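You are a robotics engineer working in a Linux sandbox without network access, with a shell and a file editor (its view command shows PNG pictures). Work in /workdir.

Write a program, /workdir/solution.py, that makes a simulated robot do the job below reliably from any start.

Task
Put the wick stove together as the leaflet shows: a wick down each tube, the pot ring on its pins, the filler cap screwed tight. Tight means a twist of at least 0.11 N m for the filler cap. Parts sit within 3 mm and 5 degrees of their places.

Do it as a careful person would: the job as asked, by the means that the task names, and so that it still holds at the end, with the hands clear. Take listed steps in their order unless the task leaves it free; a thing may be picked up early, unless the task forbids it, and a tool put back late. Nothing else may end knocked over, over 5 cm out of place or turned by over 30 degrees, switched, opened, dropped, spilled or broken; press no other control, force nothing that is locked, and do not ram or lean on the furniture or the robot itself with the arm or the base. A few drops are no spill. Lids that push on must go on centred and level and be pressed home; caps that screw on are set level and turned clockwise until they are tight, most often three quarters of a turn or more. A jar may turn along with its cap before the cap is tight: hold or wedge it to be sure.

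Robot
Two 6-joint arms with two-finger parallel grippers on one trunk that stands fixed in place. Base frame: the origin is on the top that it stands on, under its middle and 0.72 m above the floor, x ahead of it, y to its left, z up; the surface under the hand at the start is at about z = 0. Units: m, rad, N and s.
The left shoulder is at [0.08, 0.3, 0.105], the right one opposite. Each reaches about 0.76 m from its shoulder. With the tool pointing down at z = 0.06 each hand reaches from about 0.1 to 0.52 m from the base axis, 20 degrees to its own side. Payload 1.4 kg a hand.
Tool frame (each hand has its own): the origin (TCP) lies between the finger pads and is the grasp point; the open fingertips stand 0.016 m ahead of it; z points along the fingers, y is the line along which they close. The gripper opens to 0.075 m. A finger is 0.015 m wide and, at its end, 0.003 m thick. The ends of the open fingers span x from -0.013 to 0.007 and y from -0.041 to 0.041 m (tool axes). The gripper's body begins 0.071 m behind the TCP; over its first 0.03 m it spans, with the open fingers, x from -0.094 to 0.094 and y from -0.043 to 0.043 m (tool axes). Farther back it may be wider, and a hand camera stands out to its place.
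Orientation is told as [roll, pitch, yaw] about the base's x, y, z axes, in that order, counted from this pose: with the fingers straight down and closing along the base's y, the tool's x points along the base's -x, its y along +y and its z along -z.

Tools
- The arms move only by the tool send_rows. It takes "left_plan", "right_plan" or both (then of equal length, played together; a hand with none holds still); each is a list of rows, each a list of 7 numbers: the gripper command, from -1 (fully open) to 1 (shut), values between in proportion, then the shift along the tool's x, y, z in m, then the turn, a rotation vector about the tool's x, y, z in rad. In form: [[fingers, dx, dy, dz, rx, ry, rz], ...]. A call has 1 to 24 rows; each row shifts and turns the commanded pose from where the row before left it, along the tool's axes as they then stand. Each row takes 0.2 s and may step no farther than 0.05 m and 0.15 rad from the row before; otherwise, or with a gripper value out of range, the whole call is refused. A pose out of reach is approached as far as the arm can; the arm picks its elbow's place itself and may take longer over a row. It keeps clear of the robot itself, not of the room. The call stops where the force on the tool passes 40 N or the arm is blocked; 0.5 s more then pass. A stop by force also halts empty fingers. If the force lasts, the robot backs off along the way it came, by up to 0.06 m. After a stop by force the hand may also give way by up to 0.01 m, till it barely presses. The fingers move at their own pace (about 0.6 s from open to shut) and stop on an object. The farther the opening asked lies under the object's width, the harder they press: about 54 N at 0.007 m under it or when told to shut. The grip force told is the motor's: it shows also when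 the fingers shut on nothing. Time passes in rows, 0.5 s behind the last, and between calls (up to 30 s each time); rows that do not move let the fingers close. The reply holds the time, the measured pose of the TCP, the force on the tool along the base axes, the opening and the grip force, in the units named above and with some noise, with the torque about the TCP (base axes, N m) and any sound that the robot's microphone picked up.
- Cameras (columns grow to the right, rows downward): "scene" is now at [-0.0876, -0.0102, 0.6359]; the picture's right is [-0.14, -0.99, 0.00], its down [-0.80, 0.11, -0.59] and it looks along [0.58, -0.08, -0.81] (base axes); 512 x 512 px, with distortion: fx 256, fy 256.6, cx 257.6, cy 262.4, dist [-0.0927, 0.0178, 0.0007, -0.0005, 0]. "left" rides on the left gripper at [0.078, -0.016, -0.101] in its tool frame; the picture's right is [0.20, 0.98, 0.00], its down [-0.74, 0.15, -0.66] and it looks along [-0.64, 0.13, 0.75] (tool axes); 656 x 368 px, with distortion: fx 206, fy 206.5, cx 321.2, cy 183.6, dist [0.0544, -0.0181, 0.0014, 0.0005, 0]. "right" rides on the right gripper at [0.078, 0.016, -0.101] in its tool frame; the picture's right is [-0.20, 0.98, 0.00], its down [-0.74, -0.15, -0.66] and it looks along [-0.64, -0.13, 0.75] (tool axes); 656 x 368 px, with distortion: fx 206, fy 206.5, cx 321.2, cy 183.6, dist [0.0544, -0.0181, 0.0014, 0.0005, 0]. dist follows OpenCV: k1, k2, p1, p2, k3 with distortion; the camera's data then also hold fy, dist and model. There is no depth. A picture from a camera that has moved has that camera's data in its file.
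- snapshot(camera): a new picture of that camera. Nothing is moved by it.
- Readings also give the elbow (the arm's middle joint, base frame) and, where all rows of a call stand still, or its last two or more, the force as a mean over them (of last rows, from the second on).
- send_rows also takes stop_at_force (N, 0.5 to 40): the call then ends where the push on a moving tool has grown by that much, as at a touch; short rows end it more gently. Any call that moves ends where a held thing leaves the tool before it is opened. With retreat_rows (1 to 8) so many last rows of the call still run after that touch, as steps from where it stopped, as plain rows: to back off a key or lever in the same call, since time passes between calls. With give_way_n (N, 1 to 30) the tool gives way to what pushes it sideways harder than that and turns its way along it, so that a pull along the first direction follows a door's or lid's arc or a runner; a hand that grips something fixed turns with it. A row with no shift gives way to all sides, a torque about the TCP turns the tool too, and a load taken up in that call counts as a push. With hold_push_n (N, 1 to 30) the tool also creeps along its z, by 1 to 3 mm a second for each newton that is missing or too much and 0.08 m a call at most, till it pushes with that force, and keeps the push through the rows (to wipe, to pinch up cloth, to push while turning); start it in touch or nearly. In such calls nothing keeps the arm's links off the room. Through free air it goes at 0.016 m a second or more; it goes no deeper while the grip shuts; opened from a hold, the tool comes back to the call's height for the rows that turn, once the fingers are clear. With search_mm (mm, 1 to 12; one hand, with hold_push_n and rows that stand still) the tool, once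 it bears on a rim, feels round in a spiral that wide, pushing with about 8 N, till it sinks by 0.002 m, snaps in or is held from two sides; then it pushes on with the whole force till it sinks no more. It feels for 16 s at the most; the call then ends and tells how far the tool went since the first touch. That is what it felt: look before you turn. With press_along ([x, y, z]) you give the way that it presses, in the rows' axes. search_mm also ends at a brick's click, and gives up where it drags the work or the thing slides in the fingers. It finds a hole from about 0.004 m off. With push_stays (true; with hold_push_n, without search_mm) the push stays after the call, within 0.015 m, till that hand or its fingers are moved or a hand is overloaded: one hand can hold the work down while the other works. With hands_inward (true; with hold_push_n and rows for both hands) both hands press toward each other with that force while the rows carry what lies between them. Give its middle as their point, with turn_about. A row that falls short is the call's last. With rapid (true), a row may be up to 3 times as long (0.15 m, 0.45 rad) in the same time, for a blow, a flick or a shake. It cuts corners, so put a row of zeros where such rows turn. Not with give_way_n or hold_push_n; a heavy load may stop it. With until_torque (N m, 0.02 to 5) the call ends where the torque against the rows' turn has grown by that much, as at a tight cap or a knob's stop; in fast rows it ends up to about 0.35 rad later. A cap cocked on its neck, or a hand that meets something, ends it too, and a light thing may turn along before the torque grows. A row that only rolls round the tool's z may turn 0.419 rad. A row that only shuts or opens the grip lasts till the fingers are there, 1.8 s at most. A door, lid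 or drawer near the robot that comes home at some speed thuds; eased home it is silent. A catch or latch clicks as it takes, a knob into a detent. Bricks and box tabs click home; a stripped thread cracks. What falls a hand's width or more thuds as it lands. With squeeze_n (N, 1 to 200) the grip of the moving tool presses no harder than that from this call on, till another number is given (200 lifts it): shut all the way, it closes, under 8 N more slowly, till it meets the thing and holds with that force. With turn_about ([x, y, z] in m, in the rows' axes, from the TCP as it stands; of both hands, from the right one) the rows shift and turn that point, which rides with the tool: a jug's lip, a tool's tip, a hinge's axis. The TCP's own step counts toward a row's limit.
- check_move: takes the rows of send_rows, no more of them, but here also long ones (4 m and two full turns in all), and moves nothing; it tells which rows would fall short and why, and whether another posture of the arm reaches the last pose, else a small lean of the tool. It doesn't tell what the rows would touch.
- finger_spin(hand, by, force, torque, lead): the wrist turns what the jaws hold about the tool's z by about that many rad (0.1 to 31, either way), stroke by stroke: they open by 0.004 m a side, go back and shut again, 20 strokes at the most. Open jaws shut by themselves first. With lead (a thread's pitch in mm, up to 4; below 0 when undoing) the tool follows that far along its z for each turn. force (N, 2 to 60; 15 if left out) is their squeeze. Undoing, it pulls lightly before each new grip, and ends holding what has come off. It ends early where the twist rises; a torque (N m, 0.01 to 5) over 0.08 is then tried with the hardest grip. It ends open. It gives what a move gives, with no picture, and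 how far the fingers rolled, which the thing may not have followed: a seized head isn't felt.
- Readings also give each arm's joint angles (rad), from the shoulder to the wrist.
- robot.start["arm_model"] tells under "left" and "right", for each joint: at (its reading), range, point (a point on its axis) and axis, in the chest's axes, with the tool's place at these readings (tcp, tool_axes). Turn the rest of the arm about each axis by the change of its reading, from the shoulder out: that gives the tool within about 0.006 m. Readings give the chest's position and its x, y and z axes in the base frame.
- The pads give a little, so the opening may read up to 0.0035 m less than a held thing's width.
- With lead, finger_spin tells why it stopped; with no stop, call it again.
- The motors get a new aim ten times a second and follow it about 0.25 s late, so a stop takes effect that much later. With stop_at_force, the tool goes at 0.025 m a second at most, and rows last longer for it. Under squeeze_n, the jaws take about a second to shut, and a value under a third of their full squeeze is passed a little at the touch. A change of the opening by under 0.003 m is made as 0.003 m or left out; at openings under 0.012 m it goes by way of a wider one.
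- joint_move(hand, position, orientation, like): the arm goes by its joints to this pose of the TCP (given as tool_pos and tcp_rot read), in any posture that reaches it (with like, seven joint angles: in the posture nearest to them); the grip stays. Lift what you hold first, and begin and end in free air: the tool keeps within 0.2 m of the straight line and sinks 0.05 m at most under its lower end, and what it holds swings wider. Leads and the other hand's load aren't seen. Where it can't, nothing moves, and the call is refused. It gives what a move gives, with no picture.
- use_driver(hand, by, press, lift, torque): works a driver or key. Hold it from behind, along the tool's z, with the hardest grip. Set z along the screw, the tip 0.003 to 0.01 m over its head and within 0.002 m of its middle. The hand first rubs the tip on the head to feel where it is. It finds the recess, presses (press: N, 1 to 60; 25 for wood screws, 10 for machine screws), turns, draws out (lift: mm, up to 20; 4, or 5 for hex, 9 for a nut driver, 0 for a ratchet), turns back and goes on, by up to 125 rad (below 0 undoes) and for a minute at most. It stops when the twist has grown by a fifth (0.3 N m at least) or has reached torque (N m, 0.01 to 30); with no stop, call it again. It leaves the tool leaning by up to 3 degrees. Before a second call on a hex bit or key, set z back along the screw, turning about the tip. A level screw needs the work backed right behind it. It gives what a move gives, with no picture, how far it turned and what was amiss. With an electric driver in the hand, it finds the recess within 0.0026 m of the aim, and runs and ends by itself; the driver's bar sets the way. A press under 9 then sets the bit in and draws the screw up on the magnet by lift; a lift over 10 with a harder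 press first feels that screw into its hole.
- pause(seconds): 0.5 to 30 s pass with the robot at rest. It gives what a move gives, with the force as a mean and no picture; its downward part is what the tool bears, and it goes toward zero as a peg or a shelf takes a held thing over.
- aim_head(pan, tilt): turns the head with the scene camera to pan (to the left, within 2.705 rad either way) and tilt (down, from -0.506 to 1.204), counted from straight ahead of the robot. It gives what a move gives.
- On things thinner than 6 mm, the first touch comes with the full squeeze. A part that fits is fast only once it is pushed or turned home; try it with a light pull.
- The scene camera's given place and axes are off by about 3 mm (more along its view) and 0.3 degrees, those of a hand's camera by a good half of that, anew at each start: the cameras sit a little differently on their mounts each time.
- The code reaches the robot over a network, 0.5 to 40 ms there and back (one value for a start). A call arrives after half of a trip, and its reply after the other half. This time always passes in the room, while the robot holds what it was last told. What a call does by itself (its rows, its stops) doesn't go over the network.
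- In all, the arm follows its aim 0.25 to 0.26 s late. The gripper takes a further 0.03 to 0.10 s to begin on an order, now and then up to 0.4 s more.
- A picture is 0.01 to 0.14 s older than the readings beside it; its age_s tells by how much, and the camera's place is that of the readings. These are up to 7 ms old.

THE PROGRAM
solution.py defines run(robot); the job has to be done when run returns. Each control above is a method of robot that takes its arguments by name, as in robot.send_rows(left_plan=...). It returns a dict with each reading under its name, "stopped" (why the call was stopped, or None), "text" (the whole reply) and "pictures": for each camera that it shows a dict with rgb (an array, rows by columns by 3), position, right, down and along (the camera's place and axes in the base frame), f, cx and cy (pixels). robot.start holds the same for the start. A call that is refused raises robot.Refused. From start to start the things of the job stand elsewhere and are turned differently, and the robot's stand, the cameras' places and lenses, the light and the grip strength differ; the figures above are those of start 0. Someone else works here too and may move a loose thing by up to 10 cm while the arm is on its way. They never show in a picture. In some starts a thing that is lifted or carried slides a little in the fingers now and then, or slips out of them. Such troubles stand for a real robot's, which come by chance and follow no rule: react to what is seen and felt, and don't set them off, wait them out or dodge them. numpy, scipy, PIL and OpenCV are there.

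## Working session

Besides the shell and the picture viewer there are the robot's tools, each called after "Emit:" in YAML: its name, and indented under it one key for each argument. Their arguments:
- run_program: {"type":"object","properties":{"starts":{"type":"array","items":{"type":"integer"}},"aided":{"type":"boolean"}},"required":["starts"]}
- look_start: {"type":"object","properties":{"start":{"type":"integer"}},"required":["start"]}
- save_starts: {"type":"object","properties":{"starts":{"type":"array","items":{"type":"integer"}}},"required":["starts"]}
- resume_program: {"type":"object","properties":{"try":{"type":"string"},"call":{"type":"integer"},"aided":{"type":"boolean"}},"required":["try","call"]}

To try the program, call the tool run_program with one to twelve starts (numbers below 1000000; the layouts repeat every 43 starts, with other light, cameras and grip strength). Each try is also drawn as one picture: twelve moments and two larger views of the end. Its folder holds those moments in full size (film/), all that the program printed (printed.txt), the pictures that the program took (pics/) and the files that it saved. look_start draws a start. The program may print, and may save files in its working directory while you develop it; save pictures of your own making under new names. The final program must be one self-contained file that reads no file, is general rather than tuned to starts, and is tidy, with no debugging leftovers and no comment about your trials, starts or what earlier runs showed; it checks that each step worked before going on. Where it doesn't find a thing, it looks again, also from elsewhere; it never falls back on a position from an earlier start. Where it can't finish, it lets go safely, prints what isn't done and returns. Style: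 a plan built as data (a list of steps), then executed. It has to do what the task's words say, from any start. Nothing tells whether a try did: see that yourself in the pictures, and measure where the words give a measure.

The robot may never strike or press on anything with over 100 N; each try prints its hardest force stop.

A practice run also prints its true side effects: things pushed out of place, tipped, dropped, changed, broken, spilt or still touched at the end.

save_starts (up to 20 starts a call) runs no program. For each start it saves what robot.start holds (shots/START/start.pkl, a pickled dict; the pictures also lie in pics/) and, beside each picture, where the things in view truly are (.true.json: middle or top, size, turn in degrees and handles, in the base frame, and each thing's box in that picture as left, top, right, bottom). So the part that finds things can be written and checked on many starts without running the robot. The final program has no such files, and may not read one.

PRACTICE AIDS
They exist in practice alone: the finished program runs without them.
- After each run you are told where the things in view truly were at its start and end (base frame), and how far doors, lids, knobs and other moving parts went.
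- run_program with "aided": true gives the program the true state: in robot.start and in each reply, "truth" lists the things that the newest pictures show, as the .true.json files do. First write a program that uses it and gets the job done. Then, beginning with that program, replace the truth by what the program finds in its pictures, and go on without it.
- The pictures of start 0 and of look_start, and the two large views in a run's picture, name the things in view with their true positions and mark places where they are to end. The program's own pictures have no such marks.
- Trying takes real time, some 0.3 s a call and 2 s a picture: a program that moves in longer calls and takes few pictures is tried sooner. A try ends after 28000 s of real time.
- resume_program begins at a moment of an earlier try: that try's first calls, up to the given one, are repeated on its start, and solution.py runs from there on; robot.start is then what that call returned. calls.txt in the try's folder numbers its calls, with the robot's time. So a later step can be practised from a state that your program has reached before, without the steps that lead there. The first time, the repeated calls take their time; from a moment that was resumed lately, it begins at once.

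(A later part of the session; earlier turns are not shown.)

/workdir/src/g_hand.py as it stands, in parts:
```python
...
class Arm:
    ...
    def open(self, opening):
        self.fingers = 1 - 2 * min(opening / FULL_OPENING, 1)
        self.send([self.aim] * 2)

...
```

```bash
cd /workdir && cat src/g_hand.py src/h_bench.py src/i_planning.py
```

```text
# ======================================================================================
# Driving an arm. Poses and joints here are the true ones, as far as the belief knows them.
# ======================================================================================

FOOT_DOUBT = doubt(12, 0.6, 6, 0.3)
OFFSET_DOUBT = np.array([1.0, 0.6, 0.6, 3.0, 3.0, 3.5]) * DEG
PLAY_DOUBT = np.array([0.12, 0.08, 0.1, 0.2, 0.2, 0.2]) * DEG
ROW_SHIFT, ROW_TURN, ROWS_A_CALL = 0.035, 0.12, 24


class Setback(Exception):
    """Something didn't go as meant; the step looks again and tries anew."""


def eased(count):
    """Shares of a way for its rows, so that it begins and ends slowly."""
    ramp = np.minimum(np.minimum(np.arange(count + 2), np.arange(count + 2)[::-1]) * 0.4 + 0.3, 1)
    return np.cumsum(ramp) / ramp.sum()


class Arm:
    def __init__(self, robot, belief, side):
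        self.robot, self.belief, self.side = robot, belief, side
        self.errors = np.zeros(18)
        self.slot = belief.enrol(self, np.r_[FOOT_DOUBT, OFFSET_DOUBT, PLAY_DOUBT])
        self.read(robot.start)
        self.aim, self.fingers, self.load = self.told, -1.0, None
        self.mount = inverse(self.told) @ Picture(robot.start["pictures"][side]).told
        self.camera = Body(belief, self, self.mount, doubt(1.8, 0.25))

    def read(self, reply):
        axes = Rotation.from_euler("xyz", reply[f"{self.side}_tcp_rot"]).as_matrix() @ TOOL_DOWN
        self.told = pose_of(axes, reply[f"{self.side}_tool_pos"])
        self.motors = np.delete(reply[f"{self.side}_joint angles"], 2)
        self.opening = reply[f"{self.side}_gripper_width"]
        self.correct(0.0)

    def correct(self, change):
        self.errors = self.errors + change
        self.foot = nudged(np.eye(4), self.errors[:6], arm_foot(self.side))
        self.offsets = self.errors[6:12] + self.errors[12:]
        self.joints = self.motors + self.offsets
        self.tool = self.tool_at(self.joints) @ inverse(tool_at(self.side, self.motors)) @ self.told

    def frame(self):
        return self.tool

    def sway(self, at):
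        (shoulder, elbow, end, wrist), axes, _ = links(self.side, self.joints)
        pivots = carry(self.foot, [arm_foot(self.side), shoulder, elbow, end, wrist, wrist])
        by_joints = np.c_[np.cross(axes, at - pivots), axes].T
        slopes = np.zeros((6, len(self.belief.spread)))
        slopes[:, self.slot] = np.c_[lever(at - pivots[0]), by_joints, by_joints]
        return slopes

    def tool_at(self, joints):
        return self.foot @ tool_at(self.side, joints)

    def joints_for(self, tool, room=0.02):
        """The joints for a tool pose, or None unless they all keep that much room."""
        joints = joints_for(self.side, inverse(self.foot) @ tool)
        return joints if joints is not None and self.room(joints) > room else None

    def room(self, joints):
        return joint_room(joints - self.offsets)

    def limb_balls(self, joints):
        return [carry_balls(self.foot, balls) for balls in link_balls(self.side, joints)]

    def balls(self, joints=None, opening=None):
        joints, tool = (self.joints, self.tool) if joints is None else (joints, self.tool_at(joints))
        return np.vstack([carry_balls(tool, hand_balls(self.side, opening or self.opening)), *self.limb_balls(joints)])

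    def send(self, aims, **options):
        """Leads the commanded pose through the aims, a row for each."""
        for first in range(0, len(aims), ROWS_A_CALL):
            rows, before = [], self.motors
            for aim in aims[first:first + ROWS_A_CALL]:
                step = inverse(self.aim) @ aim
                rows.append([float(value) for value in (self.fingers, *step[:3, 3], *rot_vector(step[:3, :3]))])
                self.aim = aim
            reply = self.robot.send_rows(**{f"{self.side}_plan": rows}, **options)
            self.read(reply)
            self.moved(np.abs(self.motors - before).max())
            if reply["stopped"] or length(gap(self.aim, self.told)[:3]) > 0.03:
                self.aim = self.told
                return reply["stopped"] or "fell behind"
        return None

    def moved(self, travel):
        keep = 0.92 * np.exp(-travel / 0.4)
        self.belief.loosen(self.slot, np.r_[min(travel, 1) * 0.02 * np.r_[FOOT_DOUBT, OFFSET_DOUBT],
                                            np.sqrt(1 - keep ** 2) * PLAY_DOUBT], np.r_[np.ones(12), np.full(6, keep)])
        self.correct(np.r_[np.zeros(12), (keep - 1) * self.errors[12:]])

    def must(self, stopped):
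        if stopped:
            raise Setback(f"the {self.side} arm stopped: {stopped}")

    def follow(self, path):
        """Goes along straight lines in joint space."""
        aims, start = [], joints_for(self.side, self.aim)
        for end in np.array(path) - self.offsets:
            poses = [tool_at(self.side, joints) for joints in np.linspace(start, end, 9)]
            steps = np.array([gap(*pair) for pair in zip(poses, poses[1:])])
            count = 8 * max(np.linalg.norm(steps[:, :3], axis=1).max() / ROW_SHIFT,
                            np.linalg.norm(steps[:, 3:], axis=1).max() / ROW_TURN)
            aims += [tool_at(self.side, start + share * (end - start)) for share in eased(int(np.ceil(count)))]
            start = end
        self.must(self.send(aims + aims[-1:]))

    def line_to(self, tool, pace=0.012):
        """Aims along a straight line to a tool pose, allowing for how the arm now trails its command."""
        joints = self.joints_for(tool, room=0.0)
        if joints is None:
            raise Setback(f"a pose is out of the {self.side} arm's reach")
        step = gap(self.told, tool_at(self.side, joints - self.offsets))
        count = int(max(length(step[:3]) / pace, length(step[3:]) / (5 * pace)))
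        return [nudged(self.aim, share * step) for share in eased(count)]

    def glide(self, tool, pace=0.012):
        self.must(self.send(self.line_to(tool, pace)))

    def settle(self, tool, within=0.0007):
        """Glides to a tool pose and takes up what the soft joints leave."""
        for _ in range(4):
            miss = gap(self.tool, tool)
            if length(miss[:3]) < within and length(miss[3:]) < 15 * within:
                return
            self.glide(tool)

    def open(self, opening):
        self.fingers = 1 - 2 * min(opening / FULL_OPENING, 1)
        self.send([self.aim] * 2)

    def shut(self, squeeze):
        self.fingers = 1.0
        self.send([self.aim] * 4, squeeze_n=squeeze)
# ======================================================================================
# The bench: all that is known of the scene, and the looks that keep it up to date.
# ======================================================================================

GOOD_SCORE = 0.38
SLID_IN_HAND, SHIFTED, PUSHED = doubt(5, 12), doubt(10, 6, 4), doubt(8, 0, 0, 5)


class Bench:
    def __init__(self, robot):
        self.robot, self.belief = robot, Belief()
        self.arms = [Arm(robot, self.belief, side) for side in SIDES]
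        self.first_picture = Picture(robot.start["pictures"]["scene"])
        self.head = Body(self.belief, None, self.first_picture.told, doubt(3.5, 0.35))
        self.board, self.stove = Thing(self.belief, "board", BOARD), Thing(self.belief, "stove", STOVE)
        self.parts = [Thing(self.belief, name, kind.shape, kind)
                      for name, kind in KINDS.items() for _ in range(len(TUBE_PLACES) if name == "wick" else 1)]

    def other(self, arm):
        return self.arms[arm is self.arms[0]]

    def things(self, but=()):
        return [thing for thing in (self.stove, self.board, *self.parts) if thing.known and thing not in but]

    def solids(self, but=(), extra=()):
        return Solids([(thing.frame(), thing.shape.solids) for thing in self.things(but)]
                      + [(np.eye(4), ROBOT_STAND[1:]), *extra])

    def screen(self, eye, thing, balls=None):
        """A test for the points that the arms or other things hide from an eye."""
        balls = np.vstack([arm.balls() for arm in self.arms]) if balls is None else balls
        balls = balls[np.linalg.norm(balls[:, :3] - eye, axis=1) > balls[:, 3] + 0.015] + [0, 0, 0, 0.0015]
        solids = self.solids([thing])
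        return lambda points: (solids.entry(eye, points) < 1) | balls_hide(balls, eye, points)

    def shoot(self, camera):
        name = "scene" if camera is self.head else camera.parent.side
        picture = Picture(self.robot.snapshot(camera=name)["pictures"][name])
        if camera is not self.head:
            camera.parent.told = picture.told @ inverse(camera.parent.mount)
            camera.parent.correct(0.0)
        return picture

    def slopes(self, camera, thing):
        origin = thing.frame()[:3, 3]
        return thing.sway(origin) - camera.sway(origin)

    def sight(self, picture, camera, thing, slack=None):
        """Matches a thing and learns from it: True if it is there, False if not, None if it is out of sight.

        With a slack, the thing may have moved by about that much since it was last seen."""
        view, slopes = camera.frame(), self.slopes(camera, thing)
        hides = self.screen(view[:3, 3], thing)
        match = fit(picture, view, thing.shape, thing.frame(), self.belief.spread_of(slopes), hides)
        if match is None:
            return None
        if slack is not None:
            own = slopes[:, thing.slot] * slack
            moved = fit(picture, view, thing.shape, thing.frame(), self.belief.spread_of(slopes) + own @ own.T, hides)
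            if moved and moved.score > max(GOOD_SCORE, match.score + 0.08) and moved.evidence > match.evidence + 2:
                thing.loosen(slack)
                match = moved
        if match.score < GOOD_SCORE:
            return False
        self.belief.learn(slopes, match)
        return True

    def look(self, camera, part=None):
        """Takes a picture, learns from the stove, the board and a part in it, and tells if the part was seen."""
        picture = self.shoot(camera)
        self.stove.loosen(doubt(0.1, 0, 0, 0.05))
        self.sight(picture, camera, self.stove, PUSHED)
        self.sight(picture, camera, self.board)
        if part:
            return self.sight(picture, camera, part, SLID_IN_HAND if part.parent in self.arms else SHIFTED)
        return None
# ======================================================================================
# Planning: free ways for the arms, places to look from, and holds on the parts.
# ======================================================================================

TRAVEL_MARGIN, LIMB_MARGIN, TALLEST_LOOSE_PART = 0.014, 0.008, 0.1


def ball_clearance(balls, others):
    squares = (balls[:, :3] ** 2).sum(axis=1)[:, None] + (others[:, :3] ** 2).sum(axis=1) - 2 * balls[:, :3] @ others[:, :3].T
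    return (np.sqrt(np.maximum(squares, 0)) - balls[:, 3:] - others[:, 3]).min()


class Room:
    """What one arm has to keep clear of. Unless told otherwise, that includes the other arm as it stands."""

    def __init__(self, bench, arm, but=(), balls=None):
        fixed = [(bench.board.frame(), SURROUNDINGS), (np.eye(4), ROBOT_STAND[:1])]
        if not all(part.known for part in bench.parts):
            fixed.append((bench.board.frame(), [box((-0.27, 0.37), (-0.5, 0.46), (0, TALLEST_LOOSE_PART))]))
        self.arm, self.solids = arm, bench.solids([arm.load, *but], fixed)
        self.balls = (bench.other(arm).balls() if balls is None else balls) + [0, 0, 0, LIMB_MARGIN]

    def clearance(self, joints, opening=None, load=None):
        arm, tool = self.arm, self.arm.tool_at(joints)
        hand = carry_balls(tool, hand_balls(arm.side, opening or arm.opening))
        if load:
            hand = np.r_[hand, np.insert(carry(tool @ load.pose, load.shape.hull), 3, 0.001, axis=1)]
        upper, fore = arm.limb_balls(joints)
        balls = np.r_[hand, np.r_[upper[3:], fore] + [0, 0, 0, LIMB_MARGIN]]
        least = min((self.solids.distance(balls[:, :3]) - balls[:, 3]).min(), ball_clearance(hand, upper))
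        return min(least, ball_clearance(balls, self.balls)) if len(self.balls) else least

    def is_free(self, start, end, margin):
        speed = np.abs(end - start) @ [0.55, 0.55, 0.5, 0.3, 0.25, 0.2] + 1e-9
        share = 0.0
        while True:
            spare = self.clearance(start + min(share, 1) * (end - start), load=self.arm.load) - margin
            if spare < 0 or share >= 1:
                return spare >= 0
            share += (spare + margin / 2 + 0.004) / speed

    def way_to(self, goal):
        """Corners of a free way in joint space: two random trees grow till they meet, then it is cut short."""
        start = self.arm.joints
        ends = min(self.clearance(joints, load=self.arm.load) for joints in (start, goal))
        margin = min(TRAVEL_MARGIN, ends - 0.002)
        if self.is_free(start, goal, margin):
            return [goal]
        trees = [[[start]], [[goal]]]
        for turn in range(1200):
            grown, met = trees[turn % 2], trees[1 - turn % 2]
            aim = start + RANDOM.random() * (goal - start) + RANDOM.normal(size=6) * RANDOM.uniform(0.1, 0.7)
            branch = min(grown, key=lambda way: length(way[-1] - aim))
            tip = branch[-1] + (aim - branch[-1]) * min(1, RANDOM.uniform(0.15, 0.8) / length(aim - branch[-1]))
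            if self.arm.room(tip) < 0.03 or not self.is_free(tip, branch[-1], margin):
                continue
            grown.append(branch + [tip])
            other = min(met, key=lambda way: length(way[-1] - tip))
            if self.is_free(tip, other[-1], margin):
                way = grown[-1] + other[::-1]
                return self.cut_short(way[::-1] if turn % 2 else way, margin)
        raise Setback(f"the {self.arm.side} arm has no free way")

    def cut_short(self, way, margin):
        for _ in range(2):
            way = [joints for pair in zip(way, way[1:]) for joints in np.linspace(*pair, 3, endpoint=False)] + way[-1:]
            short, at = way[:1], 0
            while at < len(way) - 1:
                at = next((to for to in range(len(way) - 1, at + 1, -1) if self.is_free(way[at], way[to], margin)), at + 1)
                short.append(way[at])
            way = short[::-1]
        return way[1:]


def travel(bench, arm, joints):
    if joints is None:
        raise Setback(f"the {arm.side} arm has no place to go to")
    if length(joints - arm.joints) > 0.005:
        arm.follow(Room(bench, arm).way_to(joints))


def bearing_from(arm, point):
    dx, dy, _ = point - arm_foot(arm.side)
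    return np.arctan2(dy, dx)


def in_view(camera, points):
    """Which points lie well within a hand camera's picture."""
    x, y, z = carry(inverse(camera), points).T
    return (np.abs(x) < 1.25 * z) & (np.abs(y) < 0.8 * z)


def viewpoint(bench, arm, points, near=0.17, balls=None, unlike=(), but=None, stay=False):
    """A cost, and joints from which the arm's camera sees the points, not along the directions in unlike.

    The balls stand for the other arm, wherever it is going to be."""
    room, solids, centre = Room(bench, arm, balls=balls), bench.solids([but]), points.mean(axis=0)
    points = points[:: max(1, len(points) // 24)]

    def cost_of(joints):
        if joints is None or room.clearance(joints) < 0.025:
            return np.inf
        tool = arm.tool_at(joints)
        camera = tool @ arm.camera.pose
        eye, ray = camera[:3, 3], unit(centre - camera[:3, 3])
        screens = np.r_[carry_balls(tool, hand_balls(arm.side, arm.opening)[:-6]), room.balls]
        seen = in_view(camera, points) & ~balls_hide(screens, eye, points) & (solids.entry(eye, points) > 1)
        alike = max([0.3] + [ray @ other for other in unlike])
        return (4 * (1 - seen.mean()) + max(length(centre - eye) / near, 1) + 2 * alike + abs(ray[2] + 0.65)
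                + 0.15 * length(joints - arm.joints))

    choices = [(cost_of(arm.joints) - 0.4, arm.joints)] if stay else []
    for _ in range(4000):
        axes = tool_axes(bearing_from(arm, centre) + RANDOM.uniform(-1.4, 1.4), RANDOM.uniform(-0.2, 1.3), RANDOM.uniform(-1.9, 1.9))
        ray = axes @ arm.camera.pose[:3, :3] @ unit([RANDOM.uniform(-0.8, 0.8), RANDOM.uniform(-0.55, -0.1), 1])
        eye = centre - near * RANDOM.uniform(1, 1.9) * ray
        joints = arm.joints_for(pose_of(axes, eye - axes @ arm.camera.pose[:3, 3]), 0.06)
        cost = cost_of(joints)
        if cost < np.inf:
            choices.append((cost, joints))
        if len(choices) == 80:
            break
    return min(choices, key=lambda choice: choice[0], default=(np.inf, None))


Hold = namedtuple("Hold", "pose grip cost")
Stance = namedtuple("Stance", "cost tool")
NO_STANCE = Stance(np.inf, None)
NATURAL_LEAN = 22 * DEG
NO_BALLS = np.zeros((0, 4))


def holds_on(arm, part):
    """The tool poses, in the part's frame, at which the open hand can take it."""
    for grip in part.kind.grips:
        balls = hand_balls(arm.side, grip.opening)
        for lean in grip.leans:
            axes = tool_axes(0, lean)
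            pose = pose_of(rot_z(grip.spin)) @ pose_of(axes, grip.point - grip.ahead * axes[:, 2])
            if (part.shape.body.distance(carry(pose, balls[:, :3])) - balls[:, 3]).min() > 0.002:
                yield Hold(pose, grip, grip.cost + 0.5 * abs(wrapped(lean - NATURAL_LEAN)))


def way_out(tool):
    """Upward, as nearly as the flats of the fingers allow."""
    return unit(UP - tool[:3, 1] * tool[2, 1])


def above(tool, height):
    return shifted(tool, height * way_out(tool))


def best_stance(room, frame, shape, hold, opening, rise):
    """The best tool pose for a hold on a part at a frame, among those that the part's symmetry allows."""
    best, arm = NO_STANCE, room.arm
    heights = np.linspace(0, rise, 2 + int(rise / 0.035))
    for spin in np.linspace(0, 2 * np.pi, shape.folds or 30, endpoint=False):
        tool = frame @ pose_of(rot_z(spin)) @ hold
        if abs(tool[2, 1]) > 0.75:
            continue
        ways = [arm.joints_for(above(tool, height), 0.05) for height in (0, rise)]
        if any(joints is None for joints in ways):
            continue
        cost = 0.06 / min(min(map(arm.room, ways)), 0.35) + 0.1 * abs(ways[0][5]) + 0.3 * abs(ways[0][4] - np.pi / 2)
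        for height in heights:
            joints = arm.joints_for(above(tool, height)) if cost < best.cost else None
            clearance = -1 if joints is None else room.clearance(joints, opening)
            cost += 0.012 / len(heights) / min(clearance, 0.025) if clearance > 0.0015 else np.inf
        if cost < best.cost:
            best = Stance(cost, tool)
    return best
```

```bash
cd /workdir && cat src/j_finding.py src/k_skills.py src/l_plan.py; cat dev/lib.py dev/fake.py
```

```text
# ======================================================================================
# Finding things.
# ======================================================================================


def view_from(bench, arm, points, **wishes):
    """Takes the arm to where it sees the points, and gives the direction of its view."""
    travel(bench, arm, viewpoint(bench, arm, points, **wishes)[1])
    return unit(points.mean(axis=0) - arm.camera.frame()[:3, 3])


def raise_hands(bench):
    for arm in bench.arms:
        arm.glide(turned(shifted(arm.tool, [0, 0, 0.06]), [0, -0.3, 0]), pace=0.025)


def learn_arms(bench):
    """Each hand looks at the stove from several sides, which shows how its readings are off."""
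    points = carry(bench.stove.frame(), np.r_[TUBE_PLACES + PLATE_TOP * UP * 1.02, POST_PLACES * 0.9 + PIN_SHOULDER * UP])
    for arm in bench.arms:
        home, views = arm.joints, []
        for near in (0.3, 0.26, 0.23, 0.21):
            views.append(view_from(bench, arm, points, near=near, unlike=views))
            bench.look(arm.camera)
        travel(bench, arm, home)
# ======================================================================================
# Skills: taking a part and seating it.
# ======================================================================================

# The seat is the part's frame in the stove's. The other three are heights of the part over its seat:
# where the way straight down begins, where the part meets the stove, and where the fingers let go.
Step = namedtuple("Step", "name seat rise entry release")
Move = namedtuple("Move", "cost arm hold taking setting")


def rise_over(part, tool):
    return max(0.048, part.hull()[:, 2].max() - tool[2, 3] + 0.04)


def setting_stance(room, bench, part, step, hold, opening):
    seat = shifted(bench.stove.frame() @ step.seat, step.release * UP)
    return best_stance(room, seat, part.shape, hold, opening, step.rise - step.release)


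def best_move(bench, part, step):
    """The arm and the hold that suit both the place where the part is and its seat."""
    best = Move(np.inf, None, None, None, None)
    for arm in bench.arms:
        room = Room(bench, arm, [part], NO_BALLS)
        for hold in sorted(holds_on(arm, part), key=lambda hold: hold.cost):
            if hold.cost + 1.2 > best.cost:
                break
            rise = rise_over(part, part.frame() @ hold.pose)
            taking = best_stance(room, part.frame(), part.shape, hold.pose, hold.grip.opening, rise)
            if hold.cost + taking.cost + 0.6 < best.cost:
                setting = setting_stance(room, bench, part, step, hold.pose, hold.grip.opening)
                best = min(best, Move(hold.cost + taking.cost + setting.cost, arm, hold, taking.tool, setting.tool),
                           key=lambda move: move.cost)
    return best


def balls_at(arm, tools):
    return np.vstack([arm.balls()] + [arm.balls(joints) for joints in map(arm.joints_for, tools) if joints is not None])


def post_watch(bench, arm, part, step, setting, also=()):
    """Takes the other arm out of the way, to where it sees the part come down on its seat."""
    seat = bench.stove.frame() @ step.seat
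    low = part.shape.hull[part.shape.hull[:, 2] < 0.02]
    points = carry(shifted(seat, (step.entry + 0.008) * UP), low)
    tools = [above(setting, height) for height in (0, (step.rise - step.release) / 2, step.rise - step.release)]
    own_view = unit(points.mean(axis=0) - (setting @ arm.camera.pose)[:3, 3])
    view_from(bench, bench.other(arm), points, near=0.16 + part.shape.size / 2, balls=balls_at(arm, tools + list(also)),
              unlike=[own_view, -own_view], but=part, stay=True)


def take(bench, arm, part, hold, tool):
    rise, grasp = rise_over(part, tool), inverse(part.frame()) @ tool
    arm.open(hold.grip.opening)
    travel(bench, arm, arm.joints_for(above(tool, rise)))
    for height in (0.6 * rise, 0.0):
        if not bench.look(arm.camera, part):
            part.known = False
            raise Setback(f"the {part.name} isn't where it was")
        if length(gap(tool, part.frame() @ grasp)[:3]) > 0.008:
            raise Setback(f"the {part.name} has been moved")
        arm.glide(above(part.frame() @ grasp, height))
    arm.settle(part.frame() @ grasp, 0.001)
    arm.shut(part.kind.squeeze)
    if not -0.0045 < arm.opening - hold.grip.width < 0.003 or arm.opening < 0.0005:
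        let_go(bench, arm, hold.grip.opening, rise)
        raise Setback(f"the fingers missed the {part.name}")
    arm.load, arm.hold = part, hold
    part.ride(arm)
    off_centre = carry(part.pose, carry(grasp, [0, 0, hold.grip.ahead]))[1]
    part.pose = shifted(part.pose, [0, -off_centre, 0])
    part.loosen(doubt(0.8, 2))
    arm.glide(above(arm.tool, rise))
    part.loosen(doubt(0.5, 2))
    bench.look(arm.camera, part)


def let_go(bench, arm, opening, rise):
    if arm.load:
        arm.load.ride(bench.stove)
    arm.load = None
    arm.open(opening)
    arm.glide(above(arm.tool, rise))


def tool_for(part, frame, like):
    """The tool pose that puts a held part at a frame, spun about its axis to be most like a given one."""
    axes = frame[:3, :3].T @ like[:3, :3] @ part.pose[:3, :3]
    spin = np.arctan2(axes[1, 0] - axes[0, 1], axes[0, 0] + axes[1, 1])
    if part.shape.folds:
        spin -= wrapped(spin, 2 * np.pi / part.shape.folds)
    return frame @ pose_of(rot_z(spin)) @ inverse(part.pose)


def off_seat(bench, part, step):
    """How far the part is from its seat: sideways, upward, and in tilt."""
    pose = inverse(bench.stove.frame() @ step.seat) @ part.frame()
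    return length(pose[:2, 3]), pose[2, 3], tilt_of(pose)


def watch(bench, arm, part):
    part.loosen(doubt(0.2, 0.4))
    if not any([bench.look(hand.camera, part) for hand in (arm, bench.other(arm))]):
        raise Setback(f"the {part.name} isn't to be seen in the hand")


def set_down(bench, arm, part, step, setting):
    def tool_at_height(height):
        return tool_for(part, shifted(bench.stove.frame() @ step.seat, height * UP), setting)

    travel(bench, arm, arm.joints_for(tool_at_height(step.rise)))
    part.loosen(doubt(0.5, 1))
    heights = [height for height in (step.entry + 0.06, step.entry + 0.025) if height < step.rise - 0.015]
    for height in heights + [step.entry + 0.009, step.entry + 0.004]:
        watch(bench, arm, part)
        arm.glide(tool_at_height(height), 0.008)
    for _ in range(5):
        watch(bench, arm, part)
        if off_seat(bench, part, step)[0] < 0.0008:
            break
        arm.settle(tool_at_height(step.entry + 0.003), 0.0005)
    if step.entry - step.release > 0.02:
        arm.glide(tool_at_height(step.entry - 0.008), 0.004)
    arm.glide(tool_at_height(step.release or -0.002), 0.005)


def seat_part(bench, part, step):
    move = best_move(bench, part, step)
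    arm = move.arm
    if arm is None:
        raise Setback(f"no hold on the {part.name} suits its seat")
    post_watch(bench, arm, part, step, move.setting, [move.taking, above(move.taking, 0.05)])
    take(bench, arm, part, move.hold, move.taking)
    setting = setting_stance(Room(bench, arm), bench, part, step, inverse(part.pose), move.hold.grip.opening).tool
    if setting is None:
        raise Setback(f"the {part.name} can't be seated as it is held")
    set_down(bench, arm, part, step, setting)
    let_go(bench, arm, move.hold.grip.opening, 0.045)
    bench.stove.loosen(doubt(0.7, 0, 0, 0.4))
    part.put(bench.stove, tool_for(part, bench.stove.frame() @ step.seat, setting) @ part.pose if False else bench.stove.frame() @ step.seat, doubt(1, 1.5, 2 + 500 * step.release, 0.5))
    return any([bench.look(hand.camera, part) for hand in bench.arms])
# ======================================================================================
# The plan, in the leaflet's order.
# ======================================================================================


def seat_at(height, place=(0, 0, 0)):
    return pose_of(None, place + height * UP)


PLAN = [Step("wick", seat_at(0.036, place), 0.082, 0.055, 0.02) for place in TUBE_PLACES] + [
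    Step("inner sleeve", seat_at(PLATE_TOP), 0.032, 0.0075, 0),
    Step("flame spreader", seat_at(PLATE_TOP + 0.0695), 0.03, 0.0055, 0),
    Step("wind shield", seat_at(PLATE_TOP), 0.115, 0.006, 0),
    Step("outer sleeve", seat_at(PLATE_TOP), 0.11, 0.006, 0),
    Step("pot ring", seat_at(PIN_SHOULDER), 0.04, 0.0125, 0),
    Step("filler cap", seat_at(0.066, NECK_PLACE), 0.03, 0.003, 0),
]
import glob,sys,pickle,json,time
for f in sorted(glob.glob('/workdir/src/*.py')): exec(compile(open(f).read(),f,'exec'))
from PIL import Image
np.set_printoptions(precision=4,suppress=True,linewidth=220)
def draw(rgb,uv,scale=2,crop=None,col=(255,0,255),im=None):
    x0,y0,x1,y1=crop or (0,0,rgb.shape[1],rgb.shape[0])
    if im is None: im=cv2.resize(np.ascontiguousarray(rgb[y0:y1,x0:x1]),None,fx=scale,fy=scale,interpolation=cv2.INTER_CUBIC)
    for p in uv:
        u=(np.asarray(p)-[x0,y0]+0.5)*scale-0.5
        if np.abs(u).max()<1e4: cv2.circle(im,(int(round(u[0])),int(round(u[1]))),1,col,-1)
    return im
def label(im,t): cv2.putText(im,str(t),(3,14),0,0.5,(255,255,0),1); return im
def tile(ims,cols,out='/workdir/view/a.png'):
    h=max(i.shape[0] for i in ims);w=max(i.shape[1] for i in ims); W=np.zeros((h*((len(ims)+cols-1)//cols),w*cols,3),np.uint8)
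    for k,i in enumerate(ims): W[(k//cols)*h:(k//cols)*h+i.shape[0],(k%cols)*w:(k%cols)*w+i.shape[1]]=i
    Image.fromarray(W).save(out)
def mm(d): return f"{(d[:3]*1000).round(1)} {(d[3:]/DEG).round(2)}"
def around(uv,size,shape):
    c=(np.nanmin(uv,0)+np.nanmax(uv,0))/2; x=int(np.clip(c[0]-size/2,0,shape[1]-size)); y=int(np.clip(c[1]-size/2,0,shape[0]-size)); return (x,y,x+size,y+size)
from lib import *
SHN={'waxed wick':'wick'}
def truth_frame(o,shape,lying_far=True):
    c=np.array(o['centre']); t=o['tilt']*DEG
    if o['name']=='pot ring': return pose_of(rot_z((o['yaw']+90)*DEG),c-[0,0.009,0.012])
    out=np.array([np.sign(c[0]-0.33),0,0.]); ax=rot(np.cross(UP,out)*t)
    return pose_of(ax,c-ax@shape.middle)
class Fake:
    def __init__(s,k):
        s.start=pickle.load(open(f'shots/{k}/start.pkl','rb')); s.r=dict(s.start); s.n=0; s.rows=0
        s.truth=json.load(open(f'shots/{k}/pics/000_scene.true.json'))['things']
        for c in SIDES: s.truth+=[o for o in json.load(open(f'shots/{k}/pics/000_{c}.true.json'))['things'] if o['name'] not in [t['name'] for t in s.truth]]
        s.T={h:pose_of(Rotation.from_euler('xyz',s.start[h+'_tcp_rot']).as_matrix()@TOOL_DOWN,s.start[h+'_tool_pos']) for h in SIDES}
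    def send_rows(s,left_plan=None,right_plan=None,**k):
        h='left' if left_plan else 'right'; s.n+=1
        for r in left_plan or right_plan:
            assert length(r[1:4])<=0.05 and length(r[4:])<=0.15,r
            s.T[h]=s.T[h]@pose_of(rot(r[4:]),r[1:4]); s.rows+=1
        T=s.T[h]; q=joints_for(h,T); s.r[h+'_tool_pos']=T[:3,3]; s.r[h+'_tcp_rot']=Rotation.from_matrix(T[:3,:3]@TOOL_DOWN).as_euler('xyz'); s.r[h+'_joint angles']=np.insert(q,2,0)
        s.r[h+'_gripper_width']=(1-r[0])/2*0.075 if r[0]<1 else s.width; s.r['stopped']=None; return dict(s.r)
def setup(k):
    robot=Fake(k); bench=Bench(robot); T={o['name']:o for o in robot.truth}
    c=np.array(T['stove tank']['centre'])+[0,0.021,0]; c[2]=0.015
    bench.stove.put(None,pose_of(None,c),doubt(1,0)); bench.board.put(None,pose_of(None,c-STOVE_ON_BOARD),doubt(1,0)); bench.stove.known=bench.board.known=True
    for i,p in enumerate(bench.parts):
        p.known=True
        if p.name=='wick': p.put(bench.board,bench.board.frame()@pose_of(None,WICK_HOLES[i]),doubt(1,0))
        elif p.name in T: p.put(None,truth_frame(T[p.name],p.shape),doubt(1,0))
        else: p.put(None,pose_of(None,[0.25,-0.3-0.06*(p.name=='filler cap'),0.015]),doubt(1,0))
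    return robot,bench
def desc(arm,tool):
    z=tool[:3,2]; return f"lean {np.arccos(-z[2])/DEG:.0f} q {arm.joints_for(tool).round(2)}"
if __name__=='__main__':
  for k in map(int,sys.argv[1:]):
    robot,bench=setup(k); used=set()
    for step in PLAN:
        part=next(p for p in bench.parts if p.name==step.name and p not in used); used.add(part); t=time.time()
        m=best_move(bench,part,step)
        if m.arm:
            room=Room(bench,m.arm,[part],NO_BALLS); cl=lambda tool,hs:[round(room.clearance(m.arm.joints_for(above(tool,h)),m.hold.grip.opening)*1000) for h in hs]
            print(k,step.name,f'{m.cost:.2f}',m.arm.side,'| take',desc(m.arm,m.taking),cl(m.taking,(0,0.045)),'| set',desc(m.arm,m.setting),cl(m.setting,np.linspace(0,step.rise-step.release,3)),f'{time.time()-t:.1f}s')
        else: print(k,step.name,'NONE',part.frame()[:3,3],part.frame()[:3,2],f'{time.time()-t:.1f}s')
        part.put(bench.stove,bench.stove.frame()@step.seat,doubt(1,1))
```

View /workdir/start0/pics/000_scene.png

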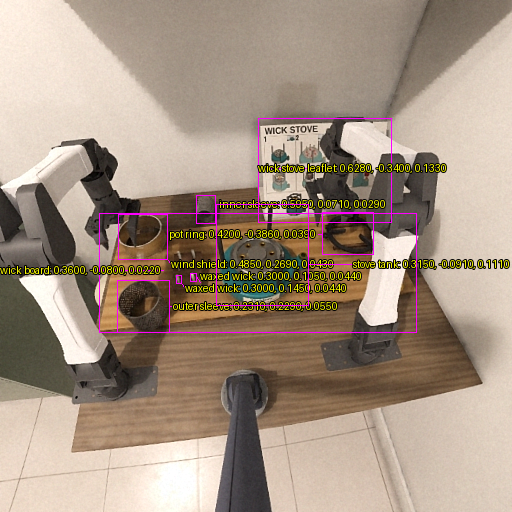

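```bash
cd /workdir && ls runs runs/009_start3 runs/006_start4 shots/3 shots/3/pics; cat shots/3/pics/000_scene.true.json | head -80; cat dev/t1.py dev/exp.py
```

```text
runs:
002_start1
005_start1
006_start4
007_start4
008_start4
009_start3
009_start5
009_start7

runs/006_start4:
calls.txt
film
film.png
log.pkl
pics
printed.txt
solution.py

runs/009_start3:
calls.txt
cams.pkl
film
film.png
log.pkl
pics
printed.txt
solution.py

shots/3:
pics
start.pkl

shots/3/pics:
000_left.json
000_left.png
000_left.true.json
000_right.json
000_right.png
000_right.true.json
000_scene.json
000_scene.png
000_scene.true.json
{"time_s": 0.0, "things": [{"name": "waxed wick", "centre": [0.3, 0.195, 0.044], "size": [0.008, 0.008, 0.058], "yaw": -90.0, "tilt": 0, "foot_top_z": [0.015, 0.073], "box": [181, 234, 187, 244]}, {"name": "waxed wick", "centre": [0.34, 0.195, 0.044], "size": [0.008, 0.008, 0.058], "yaw": -90.0, "tilt": 0, "foot_top_z": [0.015, 0.073], "box": [185, 220, 190, 230]}, {"name": "waxed wick", "centre": [0.38, 0.195, 0.044], "size": [0.008, 0.008, 0.058], "yaw": -90.0, "tilt": 0, "foot_top_z": [0.015, 0.073], "box": [187, 207, 193, 217]}, {"name": "waxed wick", "centre": [0.3, 0.155, 0.044], "size": [0.008, 0.008, 0.058], "yaw": -90.0, "tilt": 0, "foot_top_z": [0.015, 0.073], "box": [198, 235, 204, 244]}, {"name": "waxed wick", "centre": [0.34, 0.155, 0.044], "size": [0.008, 0.008, 0.058], "yaw": -90.0, "tilt": 0, "foot_top_z": [0.015, 0.073], "box": [201, 221, 207, 231]}, {"name": "waxed wick", "centre": [0.38, 0.155, 0.044], "size": [0.008, 0.008, 0.058], "yaw": -90.0, "tilt": 0, "foot_top_z": [0.015, 0.073], "box": [204, 208, 209, 218]}, {"name": "inner sleeve", "centre": [0.522, 0.166, 0.053], "size": [0.059, 0.059, 0.075], "yaw": -168.0, "tilt": 0, "foot_top_z": [0.015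, 0.09], "box": [197, 156, 223, 191]}, {"name": "outer sleeve", "centre": [0.203, 0.351, 0.055], "size": [0.102, 0.102, 0.08], "yaw": 36.0, "tilt": 0, "foot_top_z": [0.015, 0.095], "box": [100, 242, 137, 296]}, {"name": "wind shield", "centre": [0.452, 0.345, 0.043], "size": [0.134, 0.134, 0.055], "yaw": -105.0, "tilt": 0, "foot_top_z": [0.015, 0.07], "box": [111, 167, 169, 220]}, {"name": "flame spreader", "centre": [0.204, -0.363, 0.028], "size": [0.062, 0.062, 0.025], "yaw": 59.0, "tilt": 0, "foot_top_z": [0.015, 0.04], "box": [412, 281, 429, 302]}, {"name": "pot ring", "centre": [0.42, -0.336, 0.039], "size": [0.182, 0.175, 0.024], "yaw": -90.0, "tilt": 0, "foot_top_z": [0.027, 0.051], "box": [363, 192, 433, 247]}, {"name": "filler cap", "centre": [0.295, -0.246, 0.024], "size": [0.031, 0.03, 0.017], "yaw": -96.0, "tilt": 0, "foot_top_z": [0.015, 0.032], "box": [362, 250, 377, 264]}, {"name": "wick stove leaflet", "centre": [0.628, -0.29, 0.133], "size": [0.42, 0.193, 0.265], "yaw": -90.0, "tilt": 0, "foot_top_z": [0.0, 0.265], "box": [296, 67, 461, 197]}, {"name": "stove tank", "centre": [0.315, -0.041, 0.111], "size": [0.245, 0.204, 0.192], "yaw": -90.0, "tilt": 0, "foot_top_z": [0.015, 0.207], "box": [231, 164, 339, 284]}, {"name": "wick board", "centre": [0.36, -0.03, 0.022], "size": [0.88, 0.33, 0.043], "yaw": -90.0, "tilt": 0, "foot_top_z": [0.0, 0.043], "box": [103, 183, 469, 302]}]}from lib import *
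class R: pass
robot=R(); robot.start=pickle.load(open('shots/4/start.pkl','rb'))
L=pickle.load(open('runs/006_start4/log.pkl','rb'))
B=Belief(); arms={h:Arm(robot,B,h) for h in SIDES}
T={}
def add(n,shape,pose,d,parent=None):
    t=Thing(B,n,shape); t.put(parent,pose,d); t.known=True; T[n]=t; return t
board=add('board',BOARD,pose_of(None,[0.36,0.07,0.015]),doubt(1,0.01,0.1,0.2))
add('stove',STOVE,pose_of(None,[0.315,0.08,0.015]),doubt(.1,0.01,0.1,0.1))
for k,p in enumerate(WICK_HOLES): add(f'wick{k}',WICK,board.frame()@pose_of(None,p),doubt(0.3,0.5,0.2,0),board)
add('inner',INNER_SLEEVE,pose_of(None,[0.496,0.229,0.015]),doubt(1,0.1,0.1,0))
add('outer',OUTER_SLEEVE,pose_of(None,[0.274,0.387,0.015]),doubt(1,0.1,0.1,0))
add('shield',SHIELD,pose_of(rot_y(11*DEG),[0.537,0.406,0.0125]),doubt(2,2,1,0))
add('spreader',SPREADER,pose_of(None,[0.199,-0.176,0.015]),doubt(1,0.1,0.1,0))
add('cap',CAP,pose_of(None,[0.295,-0.297,0.015]),doubt(1,0.1,0.1,0))
add('ring',POT_RING,pose_of(None,[0.42,-0.236,0.027]),doubt(1,0.1,0.1,0.5))
ims=[]; keep=[]
for i,l in enumerate(L):
    h=l['cam']
    if h=='scene': continue
    a=arms[h]; q=a.motors
    for x in arms.values(): x.read(l['r'])
    a.moved(np.abs(q-a.motors).max()); pic=Picture(l['pic']); a.told=pic.told@inverse(a.mount); a.correct(0.)
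    if i in(14,15,33,34): T['stove'].loosen(doubt(2,0,0,1))
    if i==19: T['outer'].loosen(doubt(40,0,0,0))
    s=f'{i} {h}'; t0=time.time(); uv=[]
    for n in ['stove']+[k for k in T if k!='stove']:
        t=T[n]; cam=a.camera.frame(); o=t.frame()[:3,3]; H=t.sway(o)-a.camera.sway(o)
        others=Solids([(x.frame(),x.shape.solids) for x in T.values() if x is not t]); balls=np.vstack([x.balls() for x in arms.values()]); balls=balls[np.linalg.norm(balls[:,:3]-cam[:3,3],axis=1)>balls[:,3]+0.012]+[0,0,0,0.002]
        hides=lambda P:(others.entry(cam[:3,3],P)<1)|balls_hide(balls,cam[:3,3],P)
        m=fit(pic,cam,t.shape,t.frame(),B.spread_of(H),hides)
        if m is None: continue
        chi=m.pull@B.spread_of(H)@m.pull
        s+=f' {n}:{m.score:.2f}/{m.extent:.0f}/{chi:.0f}'
        if m.score>0.35 and m.extent>8: B.learn(H,m)
        own=Solids([(m.pose,t.shape.solids)]); uv+=list(pic.trace(cam,t.shape,m.pose,lambda P:hides(P)|(own.entry(cam[:3,3],P)<1)).pixels)
    print(s,f'{time.time()-t0:.1f}s'); keep.append((i,a.camera.frame(),{n:t.frame() for n,t in T.items()}))
    if i in (11,16,24,39,43,47): ims.append(draw(l['pic']['rgb'],uv,2,(100,0,540,220)))
tile(ims,2); pickle.dump(keep,open('dev/keep6.pkl','wb'))
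for n,t in T.items(): print(n,t.frame()[:3,3],t.frame()[:3,2])
def look_pose(h,X,D,yaw,lean,roll,ang=0.33,sid=0.0):
    R=toolR(yaw,lean,roll); C=np.array([0.078,-0.016*SIDE[h],-0.101])
    d=np.array([-np.sin(ang),0.08*SIDE[h]+sid,np.cos(ang)])
    return np.array(X)-R@(C+D*d),R
def safe(h,q,tank):
    if joint_room(q)<0.03: return False
    T=tool_at(h,q); b=np.vstack([carry_balls(T,np.vstack([finger_balls(0.075),PALM_BALLS[h]])),link_balls(h,q)[1]])
    near=np.hypot(*(b[:,:2]-tank[:2]).T)<0.15+b[:,3]
    if ((b[:,2]-b[:,3])<np.where(near,0.235,0.135)).any(): return False
    b=np.vstack([b,link_balls(h,q)[0][2:]])
    if (b[:,1]-b[:,3]).min()<tank[1]-0.49 or (b[:,0]+b[:,3]).max()>tank[0]+0.22: return False
    if (np.hypot(b[:,0],b[:,1])-b[:,3]).min()<0.1: return False
    if (b[:,1]*SIDE[h]-b[:,3]).min()<-0.17: return False
    return True
def run(robot):
    m=Mover(robot); rng=np.random.default_rng(1)
    tank=np.array([o for o in robot.start['truth'] if o['name']=='stove tank'][0]['centre'])+[0,0.021,0]
    for h in SIDE:
        m.line(h,m.cmd[h][0]+[0,0,0.05],toolR(0,0.3)); m.joint(h,[0.36,0.32*SIDE[h],0.27],toolR(0,0.65))
    m.snap('scene')
    for h in SIDE:
        b=np.arctan2(tank[1]-0.3*SIDE[h],tank[0]-0.06); n=0; home=(np.array([0.36,0.32*SIDE[h],0.27]),toolR(0,0.65))
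        def go(p,R):
            q0=ik(h,*m.cmd[h]); q1=ik(h,p,R)
            if q1 is None or not all(safe(h,q0+(q1-q0)*s,tank) for s in np.linspace(1,0.15,10)): return False
            m.joint(h,p,R); return True
        for k in range(20000):
            p,R=look_pose(h,[tank[0],tank[1],0.12],rng.uniform(0.2,0.33),b+rng.uniform(-1.3,1.3),rng.uniform(-0.1,1.1),rng.uniform(-2,2),rng.uniform(0.28,0.42),rng.uniform(-0.6,0.6))
            if go(p,R):
                m.snap(h); n+=1
                if n==26: break
        p,R=look_pose(h,[tank[0],tank[1],0.13],0.235,b,0.5,0)
        print('base',h,go(p,R)); p,R=m.cmd[h]; m.snap(h)
        for ax in range(3):
            for d in [1,1,2,2,-1,-1,-2,-2,-2,2]:
                p=p+np.eye(3)[ax]*d*0.001; m.line(h,p,R); m.snap(h)
        m.joint(h,*home)
    m.save()
```

```bash
cd /workdir && ls runs/006_start4/pics | head -8; head -12 runs/006_start4/calls.txt | cut -c1-250; cat runs/006_start4/printed.txt | head; python3 - <<'E'
import pickle
L=pickle.load(open('/workdir/runs/006_start4/log.pkl','rb'))
print(L[3].keys()); r=L[3]['r']
for k,v in r.items(): print(k, str(v)[:600])
print(L[3]['pic'].keys())
E
```

```text
000_left.json
000_left.png
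000_right.json
000_right.png
000_scene.json
000_scene.png
008_left.json
008_left.png
1 1.2 s send_rows
2 2.5 s send_rows
3 3.6 s send_rows
4 4.9 s send_rows
5 7.3 s send_rows
6 8.3 s pause
7 8.3 s snapshot
8 10.0 s send_rows
9 11.1 s pause
10 11.1 s snapshot
11 13.8 s send_rows
12 14.8 s pause
left 0 0 t=8.3 p=[0.2714, 0.1136, 0.2443] r=[-0.004, -0.45, -0.712] F=[-0.9, 0.8, -0.9] q=[0.723, -0.11, 0.0, 1.459, 1.342, 1.573, 0.009] w=0.075 st=None
left 1 1 t=11.1 p=[0.2706, 0.093, 0.229] r=[-0.005, -0.501, -0.312] F=[1.0, 0.5, 0.4] q=[0.845, -0.101, 0.0, 1.524, 1.276, 1.812, 0.476] w=0.075 st=None
left 2 2 t=14.8 p=[0.2932, 0.1193, 0.2271] r=[0.002, -0.494, -1.11] F=[0.0, -0.1, 0.4] q=[0.592, -0.099, 0.0, 1.531, 1.272, 1.335, -0.466] w=0.075 st=None
left 3 3 t=18.8 p=[0.2888, 0.1045, 0.2315] r=[-0.272, -0.3, 0.027] F=[-1.3, 0.7, -0.6] q=[0.597, -0.049, 0.0, 1.464, 1.326, 1.518, 0.592] w=0.075 st=None
left 4 4 t=23.2 p=[0.2819, 0.1003, 0.2294] r=[0.262, -0.309, -1.447] F=[0.4, -0.2, 0.1] q=[0.838, -0.059, 0.0, 1.482, 1.319, 1.614, -0.578] w=0.075 st=None
left 5 5 t=29.1 p=[0.2815, 0.1168, 0.2251] r=[-0.497, -0.037, 0.794] F=[0.1, -0.9, 0.0] q=[0.48, -0.297, 0.0, 1.782, 1.169, 1.461, 1.292] w=0.075 st=None
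left 6 6 t=37.0 p=[0.271, 0.1088, 0.2236] r=[0.498, -0.035, -2.216] F=[0.5, -0.8, -0.5] q=[0.953, -0.307, 0.0, 1.796, 1.166, 1.686, -1.285] w=0.075 st=None
left 7 7 t=41.6 p=[0.231, 0.1481, 0.2656] r=[0.007, -0.796, -0.722] F=[0.3, -0.1, -1.2] q=[0.738, -0.572, 0.0, 1.805, 1.115, 1.59, 0.012] w=0.075 st=None
left 8 8 t=44.6 p=[0.2054, 0.1221, 0.2578] r=[-0.014, -0.906, -0.405] F=[0.9, 0.1, -0.1] q=[1.21, -0.579, 0.0, 1.876, 1.114, 2.162, 0.565] w=0.075 st=None
left 9 9 t=48.8 p=[0.2482, 0.1757, 0.2549] r=[0.002, -0.89, -1.01] F=[-0.2, -0.5, 0.1] q=[0.279, -0.602, 0.0, 1.892, 1.107, 1.026, -0.513] w=0.075 st=None
dict_keys(['cam', 'pic', 'r', 'truth', 'cmd'])
stopped None
text time: 18.8
left_tool_pos: [0.2888, 0.1045, 0.2315]
left_tcp_rot: [-0.272, -0.3, 0.027]
left_force: [-1.3, 0.7, -0.6]
left_mean force: [-0.99, 0.83, -0.82]
left_wrist_torque: [-0.03, 0.02, -0.01]
left_gripper_width: 0.075
left_gripper_force: 0.1
left_joint angles: [0.597, -0.049, 0.0, 1.464, 1.326, 1.518, 0.592]
left_elbow: [0.0661, 0.2959, 0.3689]
right_tool_pos: [0.3608, -0.301, 0.2609]
right_tcp_rot: [0.004, -0.601, -0.005]
right_force: [0.2, -0.2, -0.8]
right_mean force: [-0.08, 0.25, -0.09]
right_wrist_torque: [-0.02, -0.04, 0.01]
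right_gripper_width: 0.075
right_gripper_force: 0.0
right_j
time 18.8
left_tool_pos [0.2888, 0.1045, 0.2315]
left_tcp_rot [-0.272, -0.3, 0.027]
left_force [-1.3, 0.7, -0.6]
left_mean force [-0.99, 0.83, -0.82]
left_wrist_torque [-0.03, 0.02, -0.01]
left_gripper_width 0.075
left_gripper_force 0.1
left_joint angles [0.597, -0.049, 0.0, 1.464, 1.326, 1.518, 0.592]
left_elbow [0.0661, 0.2959, 0.3689]
right_tool_pos [0.3608, -0.301, 0.2609]
right_tcp_rot [0.004, -0.601, -0.005]
right_force [0.2, -0.2, -0.8]
right_mean force [-0.08, 0.25, -0.09]
right_wrist_torque [-0.02, -0.04, 0.01]
right_gripper_width 0.075
right_gripper_force 0.0
right_joint angles [-0.005, -0.157, 0.0, 1.48, 1.218, 1.569, 0.0]
right_elbow [0.039, -0.3001, 0.366]
chest position [-0.0001, 0.0, 0.105]
chest axes [[1.0, 0.0, 0.0], [0.0, 1.0, 0.0], [0.0, 0.0, 1.0]]
head pan, tilt [0.15, 1.03]
truth [{'name': 'inner sleeve', 'centre': [0.496, 0.229, 0.053], 'size': [0.059, 0.059, 0.075], 'yaw': 21.0, 'tilt': 0, 'foot_top_z': [0.015, 0.09]}, {'name': 'outer sleeve', 'centre': [0.274, 0.387, 0.055], 'size': [0.102, 0.102, 0.08], 'yaw': -179.0, 'tilt': 0, 'foot_top_z': [0.015, 0.095]}, {'name': 'wind shield', 'centre': [0.542, 0.406, 0.04], 'size': [0.134, 0.134, 0.055], 'yaw': -2.0, 'tilt': 11, 'foot_top_z': [-0.001, 0.08]}, {'name': 'flame spreader', 'centre': [0.199, -0.176, 0.028], 'size': [0.062, 0.062, 0.025], 'yaw': -128.0, 'tilt': 0, 'foot_top_z': [0.015, 0.04]}, {'name': 'pot ring',
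dict_keys(['position', 'right', 'down', 'along', 'f', 'cx', 'cy', 'fy', 'dist', 'model', 'age_s', 'rgb'])
```

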